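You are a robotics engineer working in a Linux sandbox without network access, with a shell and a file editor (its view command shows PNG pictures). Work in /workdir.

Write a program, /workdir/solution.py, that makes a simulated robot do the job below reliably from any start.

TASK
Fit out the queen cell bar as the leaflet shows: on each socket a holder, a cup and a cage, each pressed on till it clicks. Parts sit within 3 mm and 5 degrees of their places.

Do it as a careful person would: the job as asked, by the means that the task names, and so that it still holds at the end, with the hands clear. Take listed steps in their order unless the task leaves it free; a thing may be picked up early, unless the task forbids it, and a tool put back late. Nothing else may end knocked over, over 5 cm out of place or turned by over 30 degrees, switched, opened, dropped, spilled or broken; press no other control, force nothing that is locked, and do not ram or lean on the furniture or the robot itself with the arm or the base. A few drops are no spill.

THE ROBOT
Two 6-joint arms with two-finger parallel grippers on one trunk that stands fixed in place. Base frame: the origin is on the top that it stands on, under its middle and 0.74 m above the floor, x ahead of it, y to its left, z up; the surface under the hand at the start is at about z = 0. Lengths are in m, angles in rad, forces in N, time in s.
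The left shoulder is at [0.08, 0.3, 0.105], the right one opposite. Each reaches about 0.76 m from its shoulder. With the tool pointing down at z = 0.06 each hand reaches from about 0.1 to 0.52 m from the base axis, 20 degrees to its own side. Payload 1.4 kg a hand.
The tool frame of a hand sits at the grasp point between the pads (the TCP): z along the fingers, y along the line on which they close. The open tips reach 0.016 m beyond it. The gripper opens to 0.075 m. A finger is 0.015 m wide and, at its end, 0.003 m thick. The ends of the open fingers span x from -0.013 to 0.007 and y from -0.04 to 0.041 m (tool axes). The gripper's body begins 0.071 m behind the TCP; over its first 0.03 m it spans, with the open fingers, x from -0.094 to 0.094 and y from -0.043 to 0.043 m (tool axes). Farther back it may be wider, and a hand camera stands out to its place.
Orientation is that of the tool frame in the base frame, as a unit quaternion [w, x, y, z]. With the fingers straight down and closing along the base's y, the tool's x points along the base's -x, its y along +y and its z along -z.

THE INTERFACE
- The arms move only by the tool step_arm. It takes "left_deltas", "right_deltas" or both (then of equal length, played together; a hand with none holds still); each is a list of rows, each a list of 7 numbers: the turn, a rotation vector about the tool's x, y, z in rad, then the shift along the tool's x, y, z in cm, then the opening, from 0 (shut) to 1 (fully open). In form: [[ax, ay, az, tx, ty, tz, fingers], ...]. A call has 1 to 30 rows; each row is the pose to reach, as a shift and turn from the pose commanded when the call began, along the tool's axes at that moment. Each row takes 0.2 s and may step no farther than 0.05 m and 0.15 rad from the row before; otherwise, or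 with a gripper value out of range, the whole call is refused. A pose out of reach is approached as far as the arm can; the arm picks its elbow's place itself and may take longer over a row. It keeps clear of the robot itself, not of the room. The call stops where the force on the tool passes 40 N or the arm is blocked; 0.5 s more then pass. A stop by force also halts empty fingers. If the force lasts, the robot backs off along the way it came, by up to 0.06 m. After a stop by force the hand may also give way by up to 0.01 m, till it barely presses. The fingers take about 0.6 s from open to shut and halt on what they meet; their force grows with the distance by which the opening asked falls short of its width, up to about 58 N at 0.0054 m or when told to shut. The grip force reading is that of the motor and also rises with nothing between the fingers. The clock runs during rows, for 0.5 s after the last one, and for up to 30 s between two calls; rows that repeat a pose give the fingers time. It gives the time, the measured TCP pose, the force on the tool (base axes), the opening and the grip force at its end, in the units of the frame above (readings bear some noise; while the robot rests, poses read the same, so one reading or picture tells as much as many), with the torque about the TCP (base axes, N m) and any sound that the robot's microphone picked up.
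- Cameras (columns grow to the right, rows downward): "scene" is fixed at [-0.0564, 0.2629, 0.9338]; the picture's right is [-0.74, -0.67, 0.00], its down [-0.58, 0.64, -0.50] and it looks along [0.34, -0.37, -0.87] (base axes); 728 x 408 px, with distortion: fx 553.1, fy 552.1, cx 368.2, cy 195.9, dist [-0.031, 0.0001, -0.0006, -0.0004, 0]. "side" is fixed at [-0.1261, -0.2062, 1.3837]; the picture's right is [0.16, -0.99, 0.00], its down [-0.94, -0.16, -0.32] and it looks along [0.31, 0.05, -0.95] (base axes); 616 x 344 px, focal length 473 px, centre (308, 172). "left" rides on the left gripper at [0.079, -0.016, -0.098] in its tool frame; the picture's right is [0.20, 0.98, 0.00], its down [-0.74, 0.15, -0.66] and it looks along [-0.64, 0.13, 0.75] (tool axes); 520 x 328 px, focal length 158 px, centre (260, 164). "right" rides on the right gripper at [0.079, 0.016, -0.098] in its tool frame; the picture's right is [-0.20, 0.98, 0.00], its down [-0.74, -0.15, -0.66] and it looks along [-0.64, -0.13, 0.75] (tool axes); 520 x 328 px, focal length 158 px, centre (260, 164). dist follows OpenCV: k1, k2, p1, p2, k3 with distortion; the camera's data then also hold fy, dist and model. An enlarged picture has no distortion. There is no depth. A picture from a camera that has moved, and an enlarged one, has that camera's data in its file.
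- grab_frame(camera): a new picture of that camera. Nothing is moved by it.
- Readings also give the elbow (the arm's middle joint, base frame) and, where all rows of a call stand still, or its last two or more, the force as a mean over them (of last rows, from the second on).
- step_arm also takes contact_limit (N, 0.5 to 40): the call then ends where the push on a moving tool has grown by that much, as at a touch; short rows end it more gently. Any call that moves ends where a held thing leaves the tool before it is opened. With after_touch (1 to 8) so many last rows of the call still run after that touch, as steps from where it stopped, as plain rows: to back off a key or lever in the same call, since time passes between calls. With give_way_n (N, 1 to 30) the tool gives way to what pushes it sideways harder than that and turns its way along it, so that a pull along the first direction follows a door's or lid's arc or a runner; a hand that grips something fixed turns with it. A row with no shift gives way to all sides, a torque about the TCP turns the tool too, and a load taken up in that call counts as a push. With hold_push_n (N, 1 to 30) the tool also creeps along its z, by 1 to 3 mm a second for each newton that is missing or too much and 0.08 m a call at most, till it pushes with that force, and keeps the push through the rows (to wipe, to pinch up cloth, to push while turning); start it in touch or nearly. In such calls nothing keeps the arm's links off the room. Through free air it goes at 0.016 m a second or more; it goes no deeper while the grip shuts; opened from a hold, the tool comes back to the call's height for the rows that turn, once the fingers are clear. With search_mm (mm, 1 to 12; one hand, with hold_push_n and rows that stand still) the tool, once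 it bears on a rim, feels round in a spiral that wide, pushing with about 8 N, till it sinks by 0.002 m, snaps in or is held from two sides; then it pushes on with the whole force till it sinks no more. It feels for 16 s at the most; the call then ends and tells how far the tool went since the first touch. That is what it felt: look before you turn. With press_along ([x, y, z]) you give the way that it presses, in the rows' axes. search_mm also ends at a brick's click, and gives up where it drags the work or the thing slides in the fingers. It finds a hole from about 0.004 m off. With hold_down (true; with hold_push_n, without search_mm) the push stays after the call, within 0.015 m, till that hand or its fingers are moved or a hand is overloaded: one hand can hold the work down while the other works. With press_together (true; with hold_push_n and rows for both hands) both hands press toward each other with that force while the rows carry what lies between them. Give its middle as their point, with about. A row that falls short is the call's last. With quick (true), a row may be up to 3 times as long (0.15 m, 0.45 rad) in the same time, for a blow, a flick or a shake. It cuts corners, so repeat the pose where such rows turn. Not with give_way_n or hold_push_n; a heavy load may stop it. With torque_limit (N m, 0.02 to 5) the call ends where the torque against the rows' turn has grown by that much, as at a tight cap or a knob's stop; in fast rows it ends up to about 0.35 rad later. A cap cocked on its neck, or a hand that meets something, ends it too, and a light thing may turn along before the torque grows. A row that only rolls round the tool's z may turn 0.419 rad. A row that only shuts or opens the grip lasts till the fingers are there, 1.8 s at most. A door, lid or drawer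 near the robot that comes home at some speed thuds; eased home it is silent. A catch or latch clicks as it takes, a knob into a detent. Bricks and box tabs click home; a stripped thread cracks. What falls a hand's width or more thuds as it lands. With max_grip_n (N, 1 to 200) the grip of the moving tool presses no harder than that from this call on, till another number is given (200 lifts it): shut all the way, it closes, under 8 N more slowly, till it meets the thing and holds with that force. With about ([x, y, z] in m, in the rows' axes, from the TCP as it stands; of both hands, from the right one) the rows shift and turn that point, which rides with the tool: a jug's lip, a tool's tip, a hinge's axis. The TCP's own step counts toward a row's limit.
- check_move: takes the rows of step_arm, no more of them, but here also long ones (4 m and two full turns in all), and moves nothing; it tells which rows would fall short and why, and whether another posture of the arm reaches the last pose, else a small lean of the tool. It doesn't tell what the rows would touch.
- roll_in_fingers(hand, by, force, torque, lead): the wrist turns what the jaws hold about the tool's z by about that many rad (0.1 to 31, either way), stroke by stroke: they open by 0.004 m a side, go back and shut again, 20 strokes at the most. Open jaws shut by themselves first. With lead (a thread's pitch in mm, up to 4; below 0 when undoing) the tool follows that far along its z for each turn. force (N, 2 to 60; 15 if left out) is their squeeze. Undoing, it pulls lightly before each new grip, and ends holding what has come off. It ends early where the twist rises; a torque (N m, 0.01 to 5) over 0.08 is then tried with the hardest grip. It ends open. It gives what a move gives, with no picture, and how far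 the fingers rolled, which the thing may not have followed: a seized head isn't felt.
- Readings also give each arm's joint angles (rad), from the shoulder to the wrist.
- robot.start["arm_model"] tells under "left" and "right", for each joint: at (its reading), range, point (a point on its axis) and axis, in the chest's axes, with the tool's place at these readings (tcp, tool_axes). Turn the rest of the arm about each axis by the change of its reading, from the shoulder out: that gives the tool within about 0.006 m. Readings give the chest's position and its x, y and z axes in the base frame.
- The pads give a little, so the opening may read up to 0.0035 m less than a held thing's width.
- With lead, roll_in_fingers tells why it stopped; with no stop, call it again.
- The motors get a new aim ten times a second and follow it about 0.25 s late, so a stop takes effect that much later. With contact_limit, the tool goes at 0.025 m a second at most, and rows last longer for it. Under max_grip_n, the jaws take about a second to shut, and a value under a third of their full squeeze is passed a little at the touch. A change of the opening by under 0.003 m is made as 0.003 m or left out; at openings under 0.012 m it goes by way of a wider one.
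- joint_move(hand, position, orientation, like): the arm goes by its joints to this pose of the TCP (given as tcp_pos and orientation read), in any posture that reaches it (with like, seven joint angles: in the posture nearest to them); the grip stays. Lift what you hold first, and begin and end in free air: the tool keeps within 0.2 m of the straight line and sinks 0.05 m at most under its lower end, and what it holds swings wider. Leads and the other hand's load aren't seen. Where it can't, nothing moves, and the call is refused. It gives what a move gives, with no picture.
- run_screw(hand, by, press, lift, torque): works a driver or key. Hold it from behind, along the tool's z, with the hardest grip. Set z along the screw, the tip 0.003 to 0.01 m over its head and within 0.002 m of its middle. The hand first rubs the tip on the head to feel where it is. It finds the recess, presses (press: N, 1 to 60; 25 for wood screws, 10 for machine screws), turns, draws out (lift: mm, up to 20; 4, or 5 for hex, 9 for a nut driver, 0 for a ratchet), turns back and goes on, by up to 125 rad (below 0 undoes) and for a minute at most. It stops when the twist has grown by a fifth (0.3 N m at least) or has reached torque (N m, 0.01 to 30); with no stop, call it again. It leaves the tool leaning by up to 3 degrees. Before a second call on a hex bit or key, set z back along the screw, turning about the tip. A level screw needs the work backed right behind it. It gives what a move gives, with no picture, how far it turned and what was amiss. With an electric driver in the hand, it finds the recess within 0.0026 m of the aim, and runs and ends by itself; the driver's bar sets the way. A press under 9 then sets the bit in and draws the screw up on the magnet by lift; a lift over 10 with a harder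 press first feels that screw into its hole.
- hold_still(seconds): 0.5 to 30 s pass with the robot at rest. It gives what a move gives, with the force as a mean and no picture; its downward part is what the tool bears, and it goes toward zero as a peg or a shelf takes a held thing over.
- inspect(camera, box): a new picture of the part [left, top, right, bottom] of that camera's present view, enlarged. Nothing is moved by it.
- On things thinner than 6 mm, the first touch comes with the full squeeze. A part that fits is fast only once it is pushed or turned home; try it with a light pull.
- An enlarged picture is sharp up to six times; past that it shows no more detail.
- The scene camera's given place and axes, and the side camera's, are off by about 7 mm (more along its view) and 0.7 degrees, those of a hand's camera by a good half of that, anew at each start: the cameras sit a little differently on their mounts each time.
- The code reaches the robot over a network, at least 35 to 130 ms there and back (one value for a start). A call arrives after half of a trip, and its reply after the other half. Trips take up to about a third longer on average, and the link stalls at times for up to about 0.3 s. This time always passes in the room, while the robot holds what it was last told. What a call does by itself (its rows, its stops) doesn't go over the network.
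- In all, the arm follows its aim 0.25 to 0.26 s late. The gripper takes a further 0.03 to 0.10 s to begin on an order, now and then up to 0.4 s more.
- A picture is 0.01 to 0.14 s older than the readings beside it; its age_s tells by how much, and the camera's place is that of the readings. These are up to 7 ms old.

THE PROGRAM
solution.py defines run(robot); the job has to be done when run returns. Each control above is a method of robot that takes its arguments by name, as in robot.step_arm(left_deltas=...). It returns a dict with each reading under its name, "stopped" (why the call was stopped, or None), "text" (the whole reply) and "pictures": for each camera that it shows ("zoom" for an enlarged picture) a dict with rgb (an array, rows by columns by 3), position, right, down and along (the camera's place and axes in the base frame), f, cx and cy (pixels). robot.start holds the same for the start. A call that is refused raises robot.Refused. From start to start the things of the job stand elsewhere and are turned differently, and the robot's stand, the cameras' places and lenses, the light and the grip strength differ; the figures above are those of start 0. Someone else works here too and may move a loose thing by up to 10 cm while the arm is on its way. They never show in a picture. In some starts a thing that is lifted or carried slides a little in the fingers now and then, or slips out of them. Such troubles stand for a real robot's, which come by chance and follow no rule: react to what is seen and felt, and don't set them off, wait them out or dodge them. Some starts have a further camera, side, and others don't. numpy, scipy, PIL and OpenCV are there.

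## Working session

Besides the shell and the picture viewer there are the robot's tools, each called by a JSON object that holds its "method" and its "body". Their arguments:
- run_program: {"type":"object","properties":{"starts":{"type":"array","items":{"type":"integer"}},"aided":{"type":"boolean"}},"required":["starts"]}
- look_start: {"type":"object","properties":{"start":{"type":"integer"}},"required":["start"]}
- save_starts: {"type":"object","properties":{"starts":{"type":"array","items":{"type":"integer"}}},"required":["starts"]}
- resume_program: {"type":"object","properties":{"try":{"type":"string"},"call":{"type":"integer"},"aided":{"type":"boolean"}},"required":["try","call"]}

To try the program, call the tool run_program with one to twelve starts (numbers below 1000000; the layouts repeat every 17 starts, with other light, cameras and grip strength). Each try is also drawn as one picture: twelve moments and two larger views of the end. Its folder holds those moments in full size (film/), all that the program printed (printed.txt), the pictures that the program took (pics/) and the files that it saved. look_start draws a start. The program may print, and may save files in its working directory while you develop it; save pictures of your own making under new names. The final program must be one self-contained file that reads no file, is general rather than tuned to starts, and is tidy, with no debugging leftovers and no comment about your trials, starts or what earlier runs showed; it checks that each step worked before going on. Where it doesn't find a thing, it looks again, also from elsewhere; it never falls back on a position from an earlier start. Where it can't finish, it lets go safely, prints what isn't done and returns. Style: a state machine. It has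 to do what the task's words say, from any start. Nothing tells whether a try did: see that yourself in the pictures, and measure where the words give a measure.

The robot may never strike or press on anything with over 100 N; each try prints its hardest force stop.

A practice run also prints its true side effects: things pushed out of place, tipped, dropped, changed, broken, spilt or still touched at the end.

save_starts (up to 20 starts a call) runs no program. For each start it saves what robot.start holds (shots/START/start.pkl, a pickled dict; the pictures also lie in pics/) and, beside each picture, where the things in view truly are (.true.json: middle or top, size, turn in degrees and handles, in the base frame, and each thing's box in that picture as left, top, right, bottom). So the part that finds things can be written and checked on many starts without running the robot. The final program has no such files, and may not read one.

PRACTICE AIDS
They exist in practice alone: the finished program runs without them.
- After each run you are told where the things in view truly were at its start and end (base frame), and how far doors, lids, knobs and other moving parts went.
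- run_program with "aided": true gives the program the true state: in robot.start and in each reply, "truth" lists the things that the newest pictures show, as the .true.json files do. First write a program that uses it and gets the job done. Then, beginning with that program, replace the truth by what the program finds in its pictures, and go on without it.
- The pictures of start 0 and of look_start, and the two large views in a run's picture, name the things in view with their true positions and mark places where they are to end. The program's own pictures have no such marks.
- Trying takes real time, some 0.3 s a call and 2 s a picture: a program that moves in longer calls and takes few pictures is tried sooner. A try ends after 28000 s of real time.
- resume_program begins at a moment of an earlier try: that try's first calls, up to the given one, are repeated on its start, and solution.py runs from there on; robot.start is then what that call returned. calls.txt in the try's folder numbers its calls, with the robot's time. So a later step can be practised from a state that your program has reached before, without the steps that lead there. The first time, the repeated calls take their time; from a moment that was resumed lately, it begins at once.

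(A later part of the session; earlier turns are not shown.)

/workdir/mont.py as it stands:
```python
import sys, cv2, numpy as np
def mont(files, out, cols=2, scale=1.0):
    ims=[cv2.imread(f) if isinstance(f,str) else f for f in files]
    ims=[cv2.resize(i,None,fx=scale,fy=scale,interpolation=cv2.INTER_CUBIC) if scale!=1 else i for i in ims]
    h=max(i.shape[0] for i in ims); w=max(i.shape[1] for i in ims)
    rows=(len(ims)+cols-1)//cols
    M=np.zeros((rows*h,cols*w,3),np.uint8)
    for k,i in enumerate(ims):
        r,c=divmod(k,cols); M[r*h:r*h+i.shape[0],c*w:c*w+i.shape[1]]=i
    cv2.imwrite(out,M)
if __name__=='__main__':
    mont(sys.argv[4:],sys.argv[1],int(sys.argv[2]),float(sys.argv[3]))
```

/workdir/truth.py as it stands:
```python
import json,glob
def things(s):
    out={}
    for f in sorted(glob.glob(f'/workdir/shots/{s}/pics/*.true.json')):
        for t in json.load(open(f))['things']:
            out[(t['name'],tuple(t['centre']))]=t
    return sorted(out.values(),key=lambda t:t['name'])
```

```bash
cd /workdir; cat src/d_arm.py; cat dev/trace.py; cat dev/brief.sh; cat dev/t46.py | head -60; ls; ls tries 2>/dev/null | tail -12
```

```text
# ---------------------------------------------------------------- one arm

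class Interrupted(Exception):
    """A move that didn't get to its end."""


class Refusal(Interrupted):
    """A move that the robot didn't begin."""


class Arm:
    """Moves one arm in closed loop on its joint readings, and takes its camera's pictures."""

    FRICTION = np.array([0.006, 0.012, 0.016, 0.012, 0.012, 0.012])   # rad that a moving joint trails
    STIFFNESS = np.array([80.0, 80.0, 80.0, 10.0, 10.0, 10.0])        # N m per rad
    FULL_GAP = 0.075

    def __init__(self, robot, side):
        start = robot.start
        self.robot, self.side = robot, side
        self.lens = start["pictures"][side]
        self.chain = Chain(start["arm_model"][side], np.array(start["chest position"]), self.lens)
        self.white = white_of([self.lens["rgb"]])
        self.trail = {1: self.FRICTION.copy(), -1: self.FRICTION.copy()}
        self.lag, self.clicks, self.gap = np.zeros(6), 0, start[side + "_finger_gap"]
        self.q = np.array(start[side + "_joint angles"])[Chain.JOINTS]
        self.aim, self.opening = self.q.copy(), 1.0
        self.home = self.posture(0, 0.22, 0.16)

    def posture(self, inward, radius, height, tilt=0.0, lean=0.0, roll=0.0):
        """Joint angles with the tool over the table, inward degrees from straight ahead."""
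        sign = self.chain.sign
        turn = spun(sign * np.radians(inward), 2)
        R = turn @ spun(-tilt, 1) @ spun(sign * lean, 0) @ spun(sign * roll, 2) @ TOOL_DOWN
        return self.chain.solve(self.chain.base + turn @ [radius, 0, height], R)

    def call(self, control, **arguments):
        try:
            reply = getattr(self.robot, control)(**arguments)
        except self.robot.Refused as refusal:
            trace("REFUSED", control, refusal)  # DEV
            raise Refusal(str(refusal)) from None
        heard = "".join(line for line in reply["text"].splitlines() if line.startswith("heard"))
        self.clicks += "snap" in heard or "click" in heard
        dev_call(self, control, reply, heard)  # DEV
        if self.side + "_joint angles" in reply:
            q = np.array(reply[self.side + "_joint angles"])[Chain.JOINTS]
            self.lag = np.where(np.abs(q - self.q) > 0.003, np.sign(q - self.q), self.lag)
            self.q, self.gap = q, reply[self.side + "_finger_gap"]
            self.force = reply[self.side + "_force"]  # DEV
        if reply.get("stopped"):
            self.aim = self.q
            raise Interrupted(reply["stopped"])
        return reply

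    def pose(self):
        return self.chain.pose(self.q, self.lag)

    def locate(self, point):
        """Where a point of the tool frame is in the room."""
        p, R = self.pose()
        return p + R @ point

    def row(self, posture):
        """The row of step_arm that leads from the present aim to a posture."""
        (p, goal), (R, axes), _, _ = self.chain.frames(np.array([self.aim, posture]))
        return [*rotvec(R.T @ axes).tolist(), *(100 * R.T @ (goal - p)).tolist(), self.opening]

    def clear_of_body(self, posture):
        """Whether the robot finds this posture clear of its own body."""
        text = self.call("check_move", **{self.side + "_deltas": [self.row(posture)]})["text"]
        return not ("robot's body" in text and "no clear posture" in text)

    def command(self, aim, rest=True):
        aim = np.clip(aim, self.chain.low, self.chain.high)
        p, R, _, _ = self.chain.frames(aim)
        row, before, self.aim = self.row(aim), self.aim, aim
        try:
            self.call("joint_move", hand=self.side, position=p.tolist(), like=np.insert(aim, 2, 0).tolist(),
                      orientation=np.roll(Rotation.from_matrix(R).as_quat(), 1).tolist())
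        except Refusal:
            # Close to the robot's body, a short step goes as far as it can.
            if np.linalg.norm(row[:3]) > 0.14 or np.linalg.norm(row[3:6]) > 4.5:
                self.aim = before
                raise
            self.call("step_arm", **{self.side + "_deltas": [row]})
        if rest:
            self.call("hold_still", seconds=0.5)

    def relax(self):
        """Aim where the arm is, so that it neither pushes nor creeps."""
        self.command(self.q)

    def lead(self, way):
        """How far each aim must be ahead of a joint that is to move this way."""
        return (way > 0) * self.trail[1] - (way < 0) * self.trail[-1]

    def shift(self, change):
        way = np.sign(change)
        self.command(np.where(way != 0, self.q + change + self.lead(way), self.q + 0.6 * (self.aim - self.q)))
        for sign in (1, -1):
            behind = sign * (self.aim - self.q)
            learn = (way == sign) & (np.abs(behind - self.FRICTION) < 0.012)
            self.trail[sign] += 0.5 * learn * (behind - self.trail[sign])

    def go(self, *postures):
        """Go through these postures, straight by the joints from each to the next."""
        stops = [self.q]
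        for posture in postures:
            span = np.abs(posture - stops[-1]).max()
            if span > 0.003:
                stops += list(np.linspace(stops[-1], posture, int(span / 0.7) + 2)[1:])
        for stop in stops[1:-1]:
            self.command(stop, rest=False)
        if len(stops) > 1:
            self.shift(np.where(np.abs(stops[-1] - self.q) > 0.003, stops[-1] - self.q, 0.0))

    def place(self, point, target, R, sideways=0.002, upward=0.002, turn=0.025, rounds=3):
        """Bring a point of the tool frame to target, within these tolerances.

        A joint that moves ends a little off, so only those move that are worth it.
        """
        weight = 1 / np.array([sideways, sideways, upward, turn, turn, turn])
        for _ in range(rounds):
            p, now = self.pose()
            miss = weight * np.r_[target - p - now @ point, rotvec(R @ now.T)]
            if max(np.hypot(*miss[:2]), np.abs(miss[2:]).max()) < 1:
                return
            goal = self.chain.readings_for(target - R @ point, R)
            if np.abs(goal - self.q).max() > 0.06 and self.chain.slack(goal) > 0:
                self.go(goal)
                continue
            J = weight[:, None] * self.chain.jacobian(self.q, p + now @ point)
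            options = []
            for moving in np.ndindex((2,) * 6):
                A = J * moving
                change = np.linalg.solve(A.T @ A + 20 * np.eye(6), A.T @ miss) * moving
                change = np.clip(self.q + np.clip(change, -0.1, 0.1), self.chain.low, self.chain.high) - self.q
                options.append((((J @ change - miss) ** 2).sum() + ((0.002 * A) ** 2).sum(), change * moving))
            change = min(options, key=lambda option: option[0])[1]
            if not change.any():
                return
            self.shift(change)

    def rise(self, height):
        """Go straight up, the first part of the way more exactly."""
        p, R = self.pose()
        for lift in np.arange(height, 0, -0.018)[::-1]:
            self.place(np.zeros(3), p + UP * lift, R, 0.003, 0.003, 0.05, rounds=1)

    def downward(self, point):
        """The change of the joints that lowers a point by a metre, and the lead that it needs."""
        change = np.linalg.solve(self.chain.jacobian(self.q, self.locate(point)), np.r_[-UP, 0, 0, 0])
        return change, self.lead(np.sign(change) * (np.abs(change) > 0.3))

    def touch(self, point, most):
        """Lower a point of the tool till it is held up; False if it gets farther than most."""
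        start, (change, lead) = self.q, self.downward(point)
        heights = [self.locate(point)[2]]
        for depth in np.arange(0.003, most + 0.009, 0.003):
            self.command(start + lead + change * depth)
            heights.append(self.locate(point)[2])
            if len(heights) > 3 and heights[-3] - heights[-1] < 0.002:
                trace("  touch", (np.array(heights) - heights[0]) * 1e3, self.force)  # DEV
                self.command(self.q + lead)
                return True
            if heights[0] - heights[-1] > most:
                break
        trace("  NO touch", (np.array(heights) - heights[0]) * 1e3)  # DEV
        return False

    def push(self, point, line, R, force):
        """Press down on the vertical through line with a point of the tool, the tool's axes kept at R."""
        here = self.locate(point)
        goal = self.chain.readings_for(np.r_[line[:2], here[2]] - R @ point, R)
        goal = goal if np.abs(goal - self.q).max() < 0.2 else self.q
        torque = self.chain.jacobian(self.q, here)[:3].T @ (-UP * force)
        self.command(goal + self.downward(point)[1] * [0, 1, 1, 0, 0, 0] + torque / self.STIFFNESS)

    def feel_for_hole(self, force):
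        """Press straight down, and let the robot feel round till what it holds sinks in."""
        self.relax()
        with suppress(Interrupted):
            self.call("step_arm", **{self.side + "_deltas": [self.row(self.aim)] * 2}, hold_push_n=force,
                      search_mm=3, press_along=(-self.pose()[1][2]).tolist())
        self.aim = self.q

    def fingers(self, gap, squeeze=None):
        options = {"max_grip_n": squeeze} if squeeze else {}
        self.opening = min(gap / self.FULL_GAP, 1.0)
        self.call("step_arm", **{self.side + "_deltas": [self.row(self.aim)] * 3}, **options)

    def picture(self, left, top, width):
        box = [left, top, left + width, top + int(width * 164 / 260 + 0.5)]
        return self.call("inspect", camera=self.side, box=box)["pictures"]["zoom"]

    def view_of(self, picture):
        self.q = self.chain.readings_of(picture, self.q)
        return View(picture, self.white, self.chain, self.q, self.lag, self.gap)

    def wide_view(self):
        """The whole field of view at twice the resolution."""
        tiles = [[self.picture(x, y, 260) for x in (0, 260)] for y in (0, 164)]
        rgb = np.vstack([np.hstack([tile["rgb"] for tile in row]) for row in tiles])
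        return self.view_of({**tiles[0][0], "rgb": rgb})

    def close_view(self, points, margin):
        """An enlarged view of these points with margin (m) around them."""
        p, R = self.pose()
        place, axes = self.chain.mount()
        local = (np.atleast_2d(points) - p - R @ place) @ R @ axes
        depth = np.maximum(local[:, 2:], 0.03)
        uv = local[:, :2] / depth * self.lens["f"] + [self.lens["cx"], self.lens["cy"]]
        pad = margin * self.lens["f"] / depth
        low, high = (uv - pad).min(0), (uv + pad).max(0)
        width = int(np.clip(max((high - low) * [1, 260 / 164]), 87, 520))
        size = np.array([width, int(width * 164 / 260 + 0.5)])
        corner = np.clip(np.rint((low + high - size) / 2), 0, [520, 328] - size).astype(int)
        return self.view_of(self.picture(int(corner[0]), int(corner[1]), width))


# ======== dev only
import os, pickle, time, resource, traceback
np.set_printoptions(precision=2, suppress=True, linewidth=220)
DEV = dict(calls=0, truth=None, n=0, offset=np.zeros(3), t0=time.time(), time=0)
def trace(*a): print(*[('%.4f' % x if isinstance(x, float) else x) for x in a], file=open('log.txt', 'a'))
def dev_call(arm, control, reply, heard):
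    DEV['calls'] += 1; DEV['time'] = reply.get('time_s', DEV['time'])
    if reply.get('truth'): DEV['truth'] = reply['truth']; DEV['truth_call'] = DEV['calls']
    if heard or reply.get('stopped'): trace('  *', control, heard, reply.get('stopped'), reply.get(arm.side + '_force') if reply.get('stopped') else '')
def dev_truth(kind, near):
    T = [t for t in DEV['truth'] or [] if t['name'].endswith(kind.name)]
    if not T: return None
    t = min(T, key=lambda t: np.linalg.norm(np.array(t['centre']) - DEV['offset'] - near))
    return np.array(t['centre']), t['tilt']
def dev_tr(kind, near):
    t = dev_truth(kind, near)
    return '' if t is None else 'TRUE-est %s tilt %d' % ((t[0] - DEV['offset'] - near) * 1e3, t[1])
def dev_state(job, state):
    if DEV['calls'] > CAP and state.__name__ == 'choose': job.visits['choose'] = 1000
    trace('[%s] call %d t %.0f cpu %.0f mem %.0f filled %s' % (state.__name__, DEV['calls'], DEV['time'], time.process_time(), resource.getrusage(0).ru_maxrss / 1e3, job.room.filled))
    if state.__name__ in ('choose',):
        os.makedirs('ck', exist_ok=True)
        pickle.dump((state.__name__, dev_pack(job), DEV), open('ck/%d.pkl' % DEV['calls'], 'wb'))
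def dev_part(p): return p and (p.kind.name, p.centre, p.axis, p.evidence, p.tries)
def dev_unpart(p):
    q = Part({k.name: k for k in KINDS}[p[0]], *p[1:4]); q.tries = p[4].copy(); return q
def dev_pack(job):
    arms = [{k: (v.__dict__ if k == 'chain' else v) for k, v in a.__dict__.items() if k not in ('robot', 'lens')} for a in job.arms]
    return dict(arms=arms, arm=job.arms.index(job.arm), bar=job.bar and (job.bar.centre, job.bar.axes), free=None if job.free is None else np.packbits(job.free >= 0.5),
                loose=[dev_part(p) for p in job.room.loose], filled=job.room.filled, held=dev_part(job.held), retake=job.retake,
                shunned=[(job.arms.index(a), q, b) for a, q, b in job.shunned], searched=job.searched, visits=job.visits)
def dev_unpack(job, d):
    KN = {k.name: k for k in KINDS}
    for a, x in zip(job.arms, d['arms']):
        x = dict(x); a.chain.__dict__.update(x.pop('chain')); a.__dict__.update(x)
    job.arm = job.arms[d['arm']]
    class B: centre, axes = d['bar']
    job.bar = B; job.free = np.unpackbits(d['free']).reshape(Plan.SHAPE).astype(np.float32)
    job.room.loose = [dev_unpart(p) for p in d['loose']]; job.room.filled = d['filled'].copy()
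    job.held = d['held'] and dev_unpart(d['held']); job.retake = d.get('retake')
    job.shunned = [(job.arms[i], q, b) for i, q, b in d['shunned']]; job.searched = d['searched']; job.visits = d['visits']
    job.room.chart(job.free, job.bar)
def dev_view(v): return dict(pixels=cv2.imencode('.png', v.pixels)[1], white=v.white, f=v.f, centre=v.centre, q=v.q, lag=v.lag, gap=v.gap, side='right' if v.chain.given_mount[0][1] > 0 else 'left')
def dev_save(name, job, views):
    pickle.dump((dev_pack(job), [dev_view(v) for v in views]), open('%s%d.pkl' % (name, DEV['calls']), 'wb'))
def dev_survey(job):
    r = job.arm.robot.inspect(camera='scene', box=[0, 0, 728, 408]); DEV['calls'] += 1
    DEV['truth'] = r.get('truth')
    if DEV['truth'] and not DEV['offset'].any():
        for _ in range(2): DEV['offset'] = DEV['offset'] + np.median([dev_truth(p.kind, p.centre)[0] - DEV['offset'] - p.centre for p in job.room.loose], 0) * [1, 1, 0]
    c = job.bar.centre + DEV['offset']
    DEV['bar'] = np.array([np.rint((c[0] - .135) / .05) * .05 + .135, np.rint((c[1] + .23) / .05) * .05 - .23, .024])
    trace('bar', job.bar.centre * 1e3, 'offset', DEV['offset'] * 1e3, 'true', DEV['bar'] * 1e3, Counter(p.kind.name for p in job.room.loose))
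    for p in job.room.loose: trace('   ', p.kind.name, p.centre * 1e3, p.axis, 'ev %.2f' % p.evidence, dev_tr(p.kind, p.centre))
def dev_desc(st):
    x = st.R[:, 0]; y = st.R[:, 1]; b = np.cross(UP, y)
    return '%s p%s b%.0f t%.0f l%.0f g%.0f c%.1f s%s' % (st.arm.side[0], np.rint(st.p * 1e3), np.degrees(np.arctan2(b[1], b[0])) % 360, -np.degrees(np.arcsin(x[2])), np.degrees(np.arcsin(y[2])), st.gap * 1e3, st.cost, st.socket)
def dev_plan(job, part): trace('  PLAN', part.kind.name, part.centre * 1e3, part.axis, dev_desc(job.stance))
def dev_pic(job, tag, view, shape, centre, axes, blockers=(), extra=None):
    DEV['n'] += 1; os.makedirs('dbg', exist_ok=True)
    name = shape and (shape.name if not isinstance(shape, Bar) else int(np.argmin(np.abs(Bar.SOCKETS - shape.origin))))
    d = dev_view(view); d.pop('pixels'); d['call'] = DEV['shot'].get(id(view), DEV['calls'])
    pickle.dump(dict(tag=tag, view=d, shape=name, centre=centre, axes=axes, blockers=[dev_part(b) for b in blockers], extra=extra, truth=DEV['truth'], offset=DEV['offset']), open('dbg/%04d.pkl' % DEV['n'], 'wb'))
    cv2.imwrite('dbg/%04d.png' % DEV['n'], view.pixels[:, :, ::-1])
    return '#%d' % DEV['n']
DEV['shot'] = {}
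def dev_fit(job, tag, view, fit, blockers=()):
    n = dev_pic(job, tag, view, fit.shape, fit.centre, fit.axes, blockers)
    if tag == 'site': return trace('  site', n, 'sup %.2f n %d' % (fit.support, fit.count), fit.centre * 1e3, np.degrees(rotvec(fit.axes @ job.room.bar_axes.T)))
    c, a = view.tool.T @ (fit.centre - view.tcp), view.tool.T @ fit.axis
    trace('  ' + tag, n, 'sup %.2f n %d' % (fit.support, fit.count), fit.centre * 1e3, 'tool', c * 1e3, 'gamma %.1f side %.1f' % (np.degrees(np.arctan2(a[0], -a[2])), np.degrees(a[1])), 'gap %.1f' % (view.gap * 1e3), dev_tr(fit.shape, fit.centre))
def dev_pose(job):
    p = job.held.in_room(*job.arm.pose()); return p.centre, frame_of(p.axis)
def dev_held(job, view):
    c, a = dev_pose(job); n = dev_pic(job, 'held', view, job.held.kind, c, a)
    trace('  held', n, 'like %.2f second %.2f slide %.1f' % tuple(DEV_H), 'RETAKE' if job.retake else '', 'gap %.1f' % (view.gap * 1e3), dev_tr(job.held.kind, c))
def dev_seen(job, view, part, seen):
    p = seen or part
    n = dev_pic(job, 'seen' if seen else 'UNSEEN', view, p.kind, p.centre, frame_of(p.axis), extra=dev_part(part))
    face = DEV_H
    trace('  seen' if seen else '  UNSEEN', n, p.centre * 1e3, 'moved', (p.centre - part.centre) * 1e3, 'turned %.0f' % np.degrees(angle_between(p.axis, part.axis)), 'ev %.2f was %.2f' % (p.evidence, part.evidence), 'face', np.array(face), dev_tr(p.kind, p.centre))
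def dev_miss(job, tag, miss, kind=None):
    kind = kind or job.held.kind
    seat = DEV['bar'] + job.room.bar_axes[:, 0].round() * Bar.SOCKETS[job.stance.socket] + UP * (kind.seat - Bar.TOP)
    t = dev_truth(kind, seat - DEV['offset'])
    est = ''
    if job.held:
        h = job.held.in_room(*job.arm.pose()); est = 'centre %s tilt %.1f' % ((h.centre - job.seat(kind) - UP * kind.length / 2) * 1e3, np.degrees(angle_between(h.axis, job.site[1][:, 2])))
    trace('  >' + tag, kind.name, 'miss', miss * 1e3, est, 'cam', job.arm.pose()[1][:2, 0], '' if t is None else 'TRUE %s tilt %d' % ((t[0] - seat) * 1e3, t[1]))
def dev_look(job, tag):
    if not LOOK and tag not in ('on rim', 'no click'): return
    site = job.site; m = job.off_seat()
    job.measure_site(0.002)
    dev_miss(job, tag + ' by readings %s' % (m * 1e3), job.off_seat())
    job.site = site
LOOK = False
CAP = 5000
RESUME = None
def run(robot):
    if RESUME:
        robot.start = pickle.load(open(os.path.dirname(RESUME) + '/../start.pkl', 'rb'))
    else:
        pickle.dump(robot.start, open('start.pkl', 'wb'))
    job = Job(robot)
    try:
        if RESUME:
            name, d, dev = pickle.load(open(RESUME, 'rb')); DEV.update(dev); dev_unpack(job, d)
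            job.survey = getattr(job, name)
        job.work()
    except Exception:
        trace(traceback.format_exc()); raise
    trace('END', job.room.filled, dict(job.visits), 'calls', DEV['calls'], 'real %.0f' % (time.time() - DEV['t0']))
    print('END', job.room.filled, dict(job.visits))
#!/bin/bash
# brief.sh log from to : compact view
sed -n "${2:-1},${3:-99999}p" $1 | grep -v '^  site\|^\[approach\|^\[choose\|^\[grasp\|^\[carry\|^    ' | sed 's/ cpu .*//; s/  */ /g; s/\[ /[/g; s/ \]/]/g' | cut -c1-${4:-170}
from common import *
exec(open('trace.py').read().split('def run(')[0]); 
def trace(*a): print(*a)
def job_at(run,call):
    class Rb: start=pickle.load(open(run+'/start.pkl','rb'))
    job=Job(Rb); name,d,dev=pickle.load(open(f'{run}/ck/{call}.pkl','rb')); DEV.update(dev); dev_unpack(job,d); return job
if __name__=='__main__':
    run='/workdir/runs/017_start7'
    job=job_at(run,2136);arm=job.arm
    st=job.planner(job.held).put(arm,job.held,False);print(desc(st),arm.q,st.hover())
    sp=hand_spheres(arm.chain,arm.gap,job.held)
    rt=job.room.route(arm,st.hover(),sp);print(np.array(rt))
    P=np.vstack([np.linspace(a,b,8) for a,b in zip([arm.q]+rt,rt)])
    for q,c in zip(P,job.room.clearances(arm,P,sp).T): print(q,arm.chain.pose(q)[0]*1e3,c*1e3)
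    j2=job_at(run,2146);print(j2.arm.q,j2.arm.pose()[0]*1e3,j2.room.clearances(j2.arm,j2.arm.q[None],sp).T*1e3)
build.py
dev
exp
mont.py
pics
runs
shots
solution.py
src
src_bak1
src_bak2
start0
truth.py
v
```

```bash
cd /workdir; ls runs | tail -8; grep -n "PLAN cup\|seen\|UNSEEN\|grip \|follow" runs/021_start2/log.txt | sed 's/  */ /g' | awk -F: '$1>250' | cut -c1-190 | head -90
```

```text
017_start0
017_start1
017_start4
017_start7
021_start1
021_start2
021_start4
021_start5
254: PLAN cup [ 165.47 -230.33 7.2 ] [0. 0. 1.] r p[ 166. -231. 24.] b105 t-0 l0 g24 c0.0 sNone
256: seen #101 [ 162.97 -234.35 9.6 ] moved [-2.51 -4.02 2.4 ] turned 1 ev 1.00 was 1.11 face [22.27 4.52] TRUE-est [ 0.57 0.16 -2.6 ] tilt 0
258: follow #102 sup 0.99 n 112 [ 163.8 -233.95 9.94] tool [-0.29 1.1 38.57] gamma 0.1 side 0.0 gap 23.8 TRUE-est [-0.26 -0.24 -2.94] tilt 0
259: follow #103 sup 0.81 n 112 [ 162.51 -234.25 9.21] tool [-0.65 -0.61 17.37] gamma 0.1 side -0.2 gap 23.8 TRUE-est [-1.98 -0.94 -2.21] tilt 0
260: follow #104 sup 0.81 n 112 [ 162.21 -234.28 9.39] tool [-0.66 -0.43 17.23] gamma 0.2 side -0.3 gap 23.8 TRUE-est [-1.68 -0.91 -2.39] tilt 0
261: grip True 0.0109 want [ 0.5 0. 16.8] seen [-0.78 -0.6 17.31]
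263: PLAN cup [-0.66 -0. 17.23] [ 0. -0. -1.] r p[ 237. -174. 62.] b180 t-0 l0 g24 c0.0 s1
286: PLAN cup [ 300.9 -265.44 6.09] [ 0.42 0.91 -0.01] r p[ 302. -258. 19.] b246 t-37 l-10 g24 c3.6 sNone
288: seen #116 [ 305.51 -263.64 1.26] moved [ 4.61 1.8 -4.82] turned 1 ev 0.00 was 0.00 face [ 0.72 0.46 -0. ] TRUE-est [-4.97 -1.55 4.74] tilt 90
290: follow #117 sup 0.91 n 69 [ 305.2 -263.27 6.95] tool [-13.36 4.09 26.49] gamma -53.1 side -0.6 gap 23.8 TRUE-est [-4.66 -1.92 -0.95] tilt 90
292: follow #118 sup 0.76 n 87 [ 305.19 -262.79 8.53] tool [-2.34 0.29 14.53] gamma -52.9 side 0.2 gap 23.8 TRUE-est [-4.66 -2.39 -2.53] tilt 90
293: follow #119 sup 0.79 n 87 [ 305.21 -262.79 8.53] tool [-2.27 0.29 14.46] gamma -52.8 side 0.4 gap 23.8 TRUE-est [-4.67 -2.4 -2.53] tilt 90
294: grip True 0.0106 want [-2.54 0. 14.63] seen [-2.35 0.33 14.39]
296: PLAN cup [-2.27 0. 14.46] [-0.8 0. -0.61] r p[ 166. -212. 17.] b270 t44 l0 g24 c3.6 sNone
300: PLAN cup [ 166.28 -198.93 7.2 ] [0. 0. 1.] r p[ 166. -199. 24.] b105 t-0 l0 g24 c0.0 sNone
302: seen #121 [ 164.82 -199.81 -1.31] moved [-1.46 -0.89 -8.51] turned 178 ev 1.00 was 0.00 face [21.76 -0.19] TRUE-est [-0.29 5.62 8.31] tilt 180
304: PLAN cup [ 422.98 -305.56 5.76] [ 0.53 0.85 -0.01] r p[ 423. -305. 17.] b238 t-0 l0 g24 c0.3 sNone
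306: seen #122 [ 425.36 -306.96 6.85] moved [ 2.38 -1.39 1.1 ] turned 0 ev 0.50 was 0.00 face [10.24 0.67] TRUE-est [-2.83 0.77 -0.85] tilt 90
308: follow #123 sup 0.95 n 93 [ 426.03 -306.51 6.5 ] tool [ 1.77 1.59 34.86] gamma -90.9 side 0.1 gap 23.8 TRUE-est [-3.49 0.33 -0.5 ] tilt 90
310: follow #124 sup 0.94 n 94 [ 426.93 -305.74 5.53] tool [0.77 0.07 9.28] gamma -90.6 side -0.2 gap 23.8 TRUE-est [-4.4 -0.45 0.47] tilt 90
311: follow #125 sup 0.95 n 94 [ 427.59 -305.78 5.67] tool [ 0.3 -0.22 10.15] gamma -90.6 side -0.3 gap 23.8 TRUE-est [-5.05 -0.41 0.33] tilt 90
312: grip True 0.0112 want [ 0.5 0. 11.3] seen [ 0.47 -0.37 10.14]
314: PLAN cup [ 0.3 -0. 10.15] [-1. -0. 0.01] r p[ 362. -228. 16.] b300 t-0 l0 g24 c7.6 sNone
318: PLAN cup [ 362.03 -228.42 5.9 ] [-0.5 0.87 -0. ] r p[ 357. -219. 17.] b120 t44 l0 g24 c0.8 sNone
320: seen #127 [ 361.45 -220.62 5.5 ] moved [-0.58 7.79 -0.4 ] turned 1 ev 1.00 was 0.50 face [24.41 2.81] TRUE-est [-1.92 -5.56 0.5 ] tilt 90
322: follow #128 sup 0.95 n 86 [ 361.81 -219.8 4.67] tool [17.26 1.62 31.58] gamma 46.2 side 0.0 gap 24.1 TRUE-est [-2.27 -6.39 1.33] tilt 90
324: follow #129 sup 0.99 n 86 [ 362.2 -219.41 3.84] tool [ 0.35 1.45 14.66] gamma 46.0 side 0.4 gap 24.1 TRUE-est [-2.66 -6.78 2.16] tilt 90
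325: follow #130 sup 0.93 n 86 [ 362.38 -219.38 4.06] tool [ 0.37 0.84 15.02] gamma 45.9 side -0.3 gap 24.1 TRUE-est [-2.85 -6.81 1.94] tilt 90
326: grip True 0.0109 want [ 0.35 -0. 15.69] seen [ 0.39 1.66 14.67]
328: PLAN cup [ 0.37 0. 15.02] [ 0.72 -0. -0.7 ] r p[ 308. -181. 19.] b105 t-38 l0 g24 c3.6 sNone
332: PLAN cup [ 305.33 -169.96 7.2 ] [0. 0. 1.] r p[ 305. -170. 24.] b105 t-0 l0 g24 c0.0 sNone
334: seen #132 [ 301.86 -169.46 7.48] moved [-3.47 0.49 0.28] turned 0 ev 1.00 was 1.50 face [23.02 4.67] TRUE-est [-1.32 -2.73 -0.48] tilt 0
336: follow #133 sup 1.00 n 112 [ 302.83 -168.85 7.44] tool [ 0.34 3.35 38.88] gamma 0.1 side -0.2 gap 23.8 TRUE-est [-2.3 -3.34 -0.44] tilt 0
337: follow #134 sup 0.85 n 112 [ 303.66 -168.73 7.18] tool [ 0.78 1.18 17.33] gamma -0.0 side -0.1 gap 23.8 TRUE-est [-3.12 -3.46 -0.18] tilt 0
338: follow #135 sup 0.85 n 112 [ 302.83 -167.81 6.94] tool [ 0.7 0.55 17.27] gamma 0.1 side -0.0 gap 23.8 TRUE-est [-2.3 -4.38 0.06] tilt 0
339: grip True 0.0109 want [ 0.5 0. 16.8] seen [ 1. 0.52 17.34]
341: PLAN cup [ 0.7 0. 17.27] [ 0. -0. -1.] r p[ 239. -230. 62.] b180 t-0 l0 g24 c0.0 s2
361: PLAN cup [113.45 -85.43 6.8 ] [-0.84 0.54 -0.02] r p[115. -86. 19.] b327 t15 l0 g24 c0.5 sNone
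363: seen #145 [114.73 -82.67 8.64] moved [1.29 2.76 1.84] turned 1 ev 1.00 was 0.25 face [14.83 0.42] TRUE-est [-0.2 -1.51 -2.64] tilt 90
365: follow #146 sup 0.88 n 98 [115.78 -81.82 8.3 ] tool [ 9.52 -0.07 33.87] gamma -105.8 side -0.0 gap 23.8 TRUE-est [-1.25 -2.37 -2.3 ] tilt 90
367: follow #147 sup 0.84 n 86 [115.6 -80.24 7.17] tool [ 1.84 0.23 11.07] gamma -106.0 side -0.0 gap 23.8 TRUE-est [-1.06 -3.95 -1.17] tilt 90
368: follow #148 sup 0.84 n 86 [115.5 -79.63 7.15] tool [ 2.05 0.36 11.47] gamma -106.1 side -0.1 gap 23.8 TRUE-est [-0.96 -4.56 -1.15] tilt 90
369: grip True 0.0109 want [ 1.92 -0. 12.48] seen [ 1.9 0.36 11.51]
371: PLAN cup [ 2.05 0. 11.47] [-0.96 -0. 0.28] r p[ 362. -257. 17.] b285 t16 l0 g24 c7.7 sNone
375: PLAN cup [ 363.49 -254.93 5.9 ] [-0.26 0.97 -0. ] r p[ 361. -245. 17.] b105 t44 l0 g24 c0.8 sNone
377: seen #150 [ 359.59 -250.79 5.02] moved [-3.9 4.14 -0.88] turned 1 ev 1.00 was 1.25 face [23.49 2.8 ] TRUE-est [-2.05 -4.4 0.98] tilt 90
379: follow #151 sup 0.97 n 86 [ 360.33 -249.57 4.66] tool [16.01 2.2 30.8 ] gamma 46.3 side -0.1 gap 24.1 TRUE-est [-2.79 -5.62 1.34] tilt 90
381: follow #152 sup 0.71 n 86 [ 361.18 -249.58 3.91] tool [ 0.5 -0.34 15.02] gamma 46.3 side 0.3 gap 24.1 TRUE-est [-3.64 -5.61 2.09] tilt 90
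382: follow #153 sup 0.79 n 86 [ 360.86 -248.61 3.79] tool [ 0.65 -0.34 14.81] gamma 46.2 side 0.5 gap 24.1 TRUE-est [-3.32 -6.58 2.21] tilt 90
383: grip True 0.0109 want [ 0.35 -0. 15.69] seen [ 0.95 0.04 14.61]
385: PLAN cup [ 0.65 -0. 14.81] [ 0.72 0. -0.69] r p[ 131. -403. 19.] b45 t-38 l0 g24 c3.7 sNone
388: PLAN cup [ 0.65 -0. 14.81] [ 0.72 0. -0.69] r p[ 360. -247. 19.] b285 t-38 l0 g24 c3.7 sNone
392: PLAN cup [ 363.83 -256.93 7.2 ] [0. 0. 1.] r p[ 364. -257. 24.] b300 t-0 l0 g24 c0.0 sNone
394: seen #155 [ 362.56 -256.23 7.15] moved [-1.27 0.71 -0.05] turned 0 ev 1.00 was 1.50 face [22.71 4.37] TRUE-est [-4.02 -1.96 -0.15] tilt 0
396: follow #156 sup 0.98 n 112 [ 363.93 -255.75 7.09] tool [ 1.18 -0.73 38.39] gamma 0.1 side 0.1 gap 23.8 TRUE-est [-5.4 -2.44 -0.09] tilt 0
397: follow #157 sup 0.85 n 112 [ 364.74 -255.67 6.93] tool [ 1.48 -0.06 17.29] gamma 0.1 side 0.0 gap 23.8 TRUE-est [-6.21 -2.52 0.07] tilt 0
398: follow #158 sup 0.85 n 112 [ 364.81 -255.91 7.08] tool [ 1.53 -0.03 17.27] gamma 0.2 side 0.0 gap 23.8 TRUE-est [-6.28 -2.28 -0.08] tilt 0
399: grip True 0.0109 want [ 0.5 0. 16.8] seen [ 1.55 0.14 17.36]
401: PLAN cup [ 1.53 -0. 17.27] [ 0. 0. -1.] r p[ 240. -286. 62.] b180 t-0 l0 g24 c0.0 s3
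421: PLAN cup [ 164.82 -199.81 7.44] [-0.03 0.03 -1. ] r p[ 165. -203. 26.] b270 t30 l0 g24 c0.7 sNone
423: seen #168 [ 164.27 -198.92 10.65] moved [-0.55 0.9 3.21] turned 90 ev 0.35 was 1.00 face [17.75 1.26] TRUE-est [ 0.26 4.73 -3.65] tilt 180
425: PLAN cup [ 164.27 -198.92 6.1 ] [-0.18 -0.98 -0.03] r p[ 162. -209. 18.] b260 t44 l0 g24 c1.9 sNone
430: PLAN cup [ 164.27 -198.92 6.1 ] [-0.18 -0.98 -0.03] r p[ 165. -210. 20.] b260 t43 l10 g24 c3.3 sNone
433: seen #169 [ 169.51 -179.84 1.57] moved [ 5.24 19.08 -4.53] turned 88 ev 0.74 was 0.35 face [ 9.29 -0.67] TRUE-est [ -4.97 -14.35 5.43] tilt 180
435: PLAN cup [ 169.51 -179.84 7.29] [-0.01 -0. -1. ] r p[ 166. -178. 25.] b150 t30 l0 g24 c0.6 sNone
437: seen #170 [ 175.91 -205.24 -2.03] moved [ 6.4 -25.4 -9.32] turned 0 ev 1.00 was 0.75 face [12.07 -0.23] TRUE-est [-11.38 11.05 9.03] tilt 180
439: PLAN cup [ 175.91 -205.24 7.27] [-0.01 -0. -1. ] r p[ 173. -203. 25.] b135 t30 l0 g24 c0.6 sNone
441: seen #171 [ 163.5 -194.27 9.35] moved [-12.41 10.97 2.08] turned 90 ev 1.00 was 1.50 face [19.02 2.12] TRUE-est [ 1.03 0.08 -2.35] tilt 180
443: PLAN cup [ 163.5 -194.27 5.95] [-0.64 0.77 0.01] r p[ 159. -189. 17.] b310 t-38 l0 g24 c1.8 sNone
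445: seen #172 [ 164.46 -190.2 15.98] moved [ 0.96 4.07 10.02] turned 91 ev 1.00 was 1.00 face [24.77 -1.7 ] TRUE-est [ 0.07 -3.99 -8.98] tilt 180
447: PLAN cup [ 164.46 -190.2 7.34] [ 0.02 0.01 -1. ] r p[ 164. -194. 25.] b270 t30 l0 g24 c0.6 sNone
449: seen #173 [ 164.84 -197.92 9.61] moved [ 0.38 -7.72 2.27] turned 90 ev 0.56 was 0.99 face [18.23 1.45] TRUE-est [-0.31 3.73 -2.61] tilt 180
451: PLAN cup [ 164.84 -197.92 5.98] [-0.21 -0.98 -0.01] r p[ 165. -209. 19.] b258 t43 l10 g24 c4.1 sNone
454: PLAN cup [ 164.84 -197.92 5.98] [-0.21 -0.98 -0.01] r p[ 165. -197. 17.] b258 t-0 l0 g24 c1.2 sNone
457: PLAN cup [ 164.84 -197.92 5.98] [-0.21 -0.98 -0.01] r p[ 167. -209. 21.] b258 t41 l18 g24 c4.7 sNone
460: PLAN cup [ 164.84 -197.92 5.98] [-0.21 -0.98 -0.01] r p[ 163. -198. 19.] b168 t15 l0 g26 c1.8 sNone
462: seen #174 [ 177.31 -198.73 -4.3 ] moved [ 12.47 -0.81 -10.28] turned 89 ev 1.00 was 0.56 face [18.54 -0.14] TRUE-est [-12.78 4.54 11.3 ] tilt 180
464: PLAN cup [ 177.31 -198.73 7.3 ] [-0.02 0. -1. ] r p[ 175. -196. 25.] b135 t30 l0 g24 c0.6 sNone
466: seen #175 [ 171.3 -204.93 -2.65] moved [-6.01 -6.21 -9.95] turned 0 ev 1.00 was 1.01 face [14.97 -0.12] TRUE-est [-6.76 10.75 9.65] tilt 180
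468: PLAN cup [ 171.3 -204.93 7.28] [-0.01 0. -1. ] r p[ 168. -203. 25.] b150 t30 l0 g24 c0.6 sNone
470: seen #176 [ 163.35 -193.46 9.19] moved [-7.95 11.47 1.91] turned 90 ev 0.67 was 1.50 face [18.64 1.56] TRUE-est [ 1.18 -0.73 -2.19] tilt 180
472: PLAN cup [ 163.35 -193.46 5.92] [-0.85 0.53 0. ] r p[ 163. -193. 17.] b328 t-0 l0 g24 c0.1 sNone
474: seen #177 [ 161.11 -187.8 -4.3 ] moved [ -2.24 5.66 -10.22] turned 90 ev 1.00 was 0.67 face [19.35 -0.15] TRUE-est [ 3.42 -6.39 11.3 ] tilt 180
476: PLAN cup [ 161.11 -187.8 7.46] [-0.02 -0.04 -1. ] r p[ 162. -191. 26.] b285 t30 l0 g24 c0.6 sNone
478: seen #178 [ 166.03 -197.16 8.99] moved [ 4.92 -9.37 1.53] turned 88 ev 0.37 was 1.00 face [18.29 1.28] TRUE-est [-1.5 2.97 -1.99] tilt 180
480: PLAN cup [ 166.03 -197.16 5.92] [ 0.04 -1. -0. ] r p[ 166. -208. 17.] b272 t44 l0 g24 c1.6 sNone
482: seen #179 [ 167.99 -179.4 2.21] moved [ 1.96 17.76 -3.72] turned 90 ev 0.72 was 0.39 face [ 9.07 -0.72] TRUE-est [ -3.46 -14.79 4.79] tilt 180
484: PLAN cup [ 167.99 -179.4 7.25] [-0.01 -0. -1. ] r p[ 168. -183. 25.] b270 t30 l0 g24 c0.6 sNone
486: seen #180 [ 164.47 -196.01 9.04] moved [ -3.52 -16.61 1.79] turned 90 ev 1.00 was 0.72 face [18.88 2.13] TRUE-est [ 0.06 1.82 -2.04] tilt 180
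488: PLAN cup [ 164.47 -196.01 5.93] [-0.21 -0.98 0. ] r p[ 165. -193. 18.] b258 t-15 l0 g24 c1.8 sNone
```

```bash
cd /workdir/dev; cat pics.py; cat common.py; cat t32.py; python3 pics.py 21_2 121 168 169 170 171 172 174 175 177 178 179 180 -r
```

```text
from common import *
def load_pic(run,n):
    d=pickle.load(open(f'{run}/dbg/{n:04d}.pkl','rb'));px=cv2.imread(f'{run}/dbg/{n:04d}.png')[:,:,::-1].copy()
    if run not in CH:
        f=sorted(glob.glob(run+'/ck/*.pkl'))[0];st=pickle.load(open(f,'rb'))[1];CH[run]={}
        for a in st['arms']:
            c=object.__new__(Chain);c.__dict__.update(a['chain']);CH[run][a['side']]=c
    v=d['view'];view=View(dict(rgb=px,f=v['f'],cx=v['centre'][0]+.5,cy=v['centre'][1]+.5),v['white'],CH[run][v['side']],v['q'],v['lag'],v['gap'])
    d['shape']=Bar(d['shape']) if isinstance(d['shape'],int) else KN.get(d['shape'],STUD)
    d['blockers']=[Part(KN.get(b[0],STUD),*b[1:4]) for b in d['blockers']]
    return view,d
CH={}
def R_(r):
    a,b=r.split('_');return '/workdir/runs/%03d_start%s'%(int(a),b)
if __name__=='__main__':
    ims=[];run=None;raw='-r' in sys.argv;cols=3
    for a in sys.argv[1:]:
        if a=='-r': continue
        if a[0]=='c': cols=int(a[1:]);continue
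        if '_' in a: run=R_(a);continue
        v,d=load_pic(run,int(a))
        im=bgr(v) if raw else draw(v,[(d['shape'],d['centre'],d['axes'],d['blockers'])])
        cv2.putText(im,'%s %s'%(a,d['tag']),(5,15),0,.5,(0,255,255),1);ims.append(im)
    mont(ims,'/workdir/v/a.png',cols,1)
import sys,pickle,time,glob,json; sys.path.insert(0,'/workdir')
from mont import mont
from truth import things
for _f in sorted(glob.glob('/workdir/src/*.py')): exec(compile(open(_f).read(),_f,'exec'))
np.set_printoptions(precision=2,suppress=True,linewidth=200)
def load_survey(s):
    d=pickle.load(open(f'/workdir/runs/007_start{s}/log.pkl','rb'));st=pickle.load(open(f'/workdir/shots/{s}/start.pkl','rb'))
    chains={h:Chain(d['model'][h],np.array(d['chest']),st['pictures'][h]) for h in('right','left')}
    views=[];gv={}
    for h,ch in chains.items():
        white=white_of([st['pictures'][h]['rgb']]+[L['pic']['rgb'] for L in d['log'] if L['hand']==h])
        for L in d['log']:
            if L['hand']!=h: continue
            q=np.array(L['r'][h+'_joint angles'])[Chain.JOINTS]
            views.append(View(L['pic'],white,ch,ch.readings_of(L['pic'],q),np.clip((L['q']-q)/[.003,.008,.01,.008,.008,.008],-1,1),0.))
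        gv[h]=[View(p,white,ch,ch.readings_of(p,np.array(r[h+'_joint angles'])[Chain.JOINTS]),0.,r[h+'_finger_gap']) for r,p in d['grip'][h][:2]]
    return chains,views,gv
def draw(view,items,scale=1,crop=None):
    im=np.clip(view.layer('rgb'),0,255).astype(np.uint8)[:,:,::-1]
    im=cv2.resize(im,None,fx=scale,fy=scale,interpolation=cv2.INTER_CUBIC);U=[]
    for it in items:
        _,uv,n=visible_edges(view,*it);U.append(uv)
        for u in uv: cv2.circle(im,tuple(int(round(x)) for x in (u+.5)*scale-.5),0 if scale<2 else 1,(255,0,255),-1)
    if crop:
        c=((view.project(items[0][1])[0]+.5)*scale).astype(int);im=np.pad(im,((crop,crop),(crop,crop),(0,0)));c=np.clip(c,0,np.array(im.shape[1::-1])-2*crop)
        im=im[c[1]:c[1]+2*crop,c[0]:c[0]+2*crop]
    return np.ascontiguousarray(im)
exec(open('/workdir/exp/base.py').read())
def bgr(v): return np.ascontiguousarray(np.clip(v.layer('rgb'),0,255).astype(np.uint8)[:,:,::-1])
def sheet(run,sel=None,cols=3,scale=1,out='/workdir/v/a.png'):
    d=load(run+'/state.pkl');ims=[]
    for i,(tag,v,k,c,A) in enumerate(d['pics']):
        if sel is not None and i not in sel: continue
        im=draw(v,[(Bar(k) if isinstance(k,int) else {x.name:x for x in KINDS}[k],c,A)])
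        cv2.putText(im,'%d %s'%(i,tag),(5,15),0,.5,(0,255,255),1);ims.append(im)
    mont(ims,out,cols,scale);return d
class FakeRobot:
    def __init__(s,n): s.start=pickle.load(open(f'/workdir/shots/{n}/start.pkl','rb'))
def trace(*a): pass
KN={k.name:k for k in KINDS}
def load_room(s):
    d=pickle.load(open(f'/workdir/dev/room{s}.pkl','rb'));arms=[Arm(FakeRobot(s),h) for h in('right','left')]
    for a in arms: a.chain.__dict__.update(d['chains'][a.side]);a.q=a.home.copy()
    room=Room(arms);room.loose=[Part(KN[n],c,a) for n,c,a in d['parts']]
    class B: centre,axes=d['bar']
    room.chart(d['free'].astype(np.float32),B);return room
def desc(st):
    x=st.R[:,0];z=st.R[:,2];y=st.R[:,1];b=np.cross(UP,y)
    return '%s p%s b%.0f t%.0f l%.0f g%.0f c%.1f s%s'%(st.arm.side[0],np.rint(st.p*1e3),np.degrees(np.arctan2(b[1],b[0]))%360,-np.degrees(np.arcsin(x[2])),np.degrees(np.arcsin(y[2])),st.gap*1e3,st.cost,st.socket)
from pics import *
rows=pickle.load(open('approach.pkl','rb'))
def test(kinds,show=False):
    ims=[];res=Counter();errs=[]
    for r,n,k,tag,c,tilt,t in rows:
        if k not in kinds or (r=='12_4' and 24<n<150 and k=='holder'): continue
        v,d=load_pic(R_(r),n);kind=KN[k];exp=d['extra'][1]
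        if np.linalg.norm(exp-c)>.02: continue
        s=recognise([v],kind,exp,0.016)
        if s is None: out='none'
        else:
            tl=np.degrees(np.arccos(s.axis[2]));out='ok' if abs(tl-tilt)<15 else 'wrong%d'%(round(tl/30)*30)
        res[k,round(tilt/30)*30,out]+=1
        if out!='ok':
            print(r,n,k,tilt,out,end='; ')
            im=draw(v,[(kind,s.centre,frame_of(s.axis))]) if s else bgr(v);uv=v.project(c)[0].astype(int).clip(0,[520,328])
            im=np.pad(im,((100,100),(100,100),(0,0)))[uv[1]:uv[1]+200,uv[0]:uv[0]+200].copy()
            cv2.putText(im,'%s %d %s %d'%(r,n,out,tilt),(2,12),0,.42,(0,255,255),1);ims.append(im)
    print();print(sorted(res.items()))
    if ims: mont(ims[:28],'/workdir/v/a.png',7,1)
if __name__=='__main__': test(sys.argv[1:])
```

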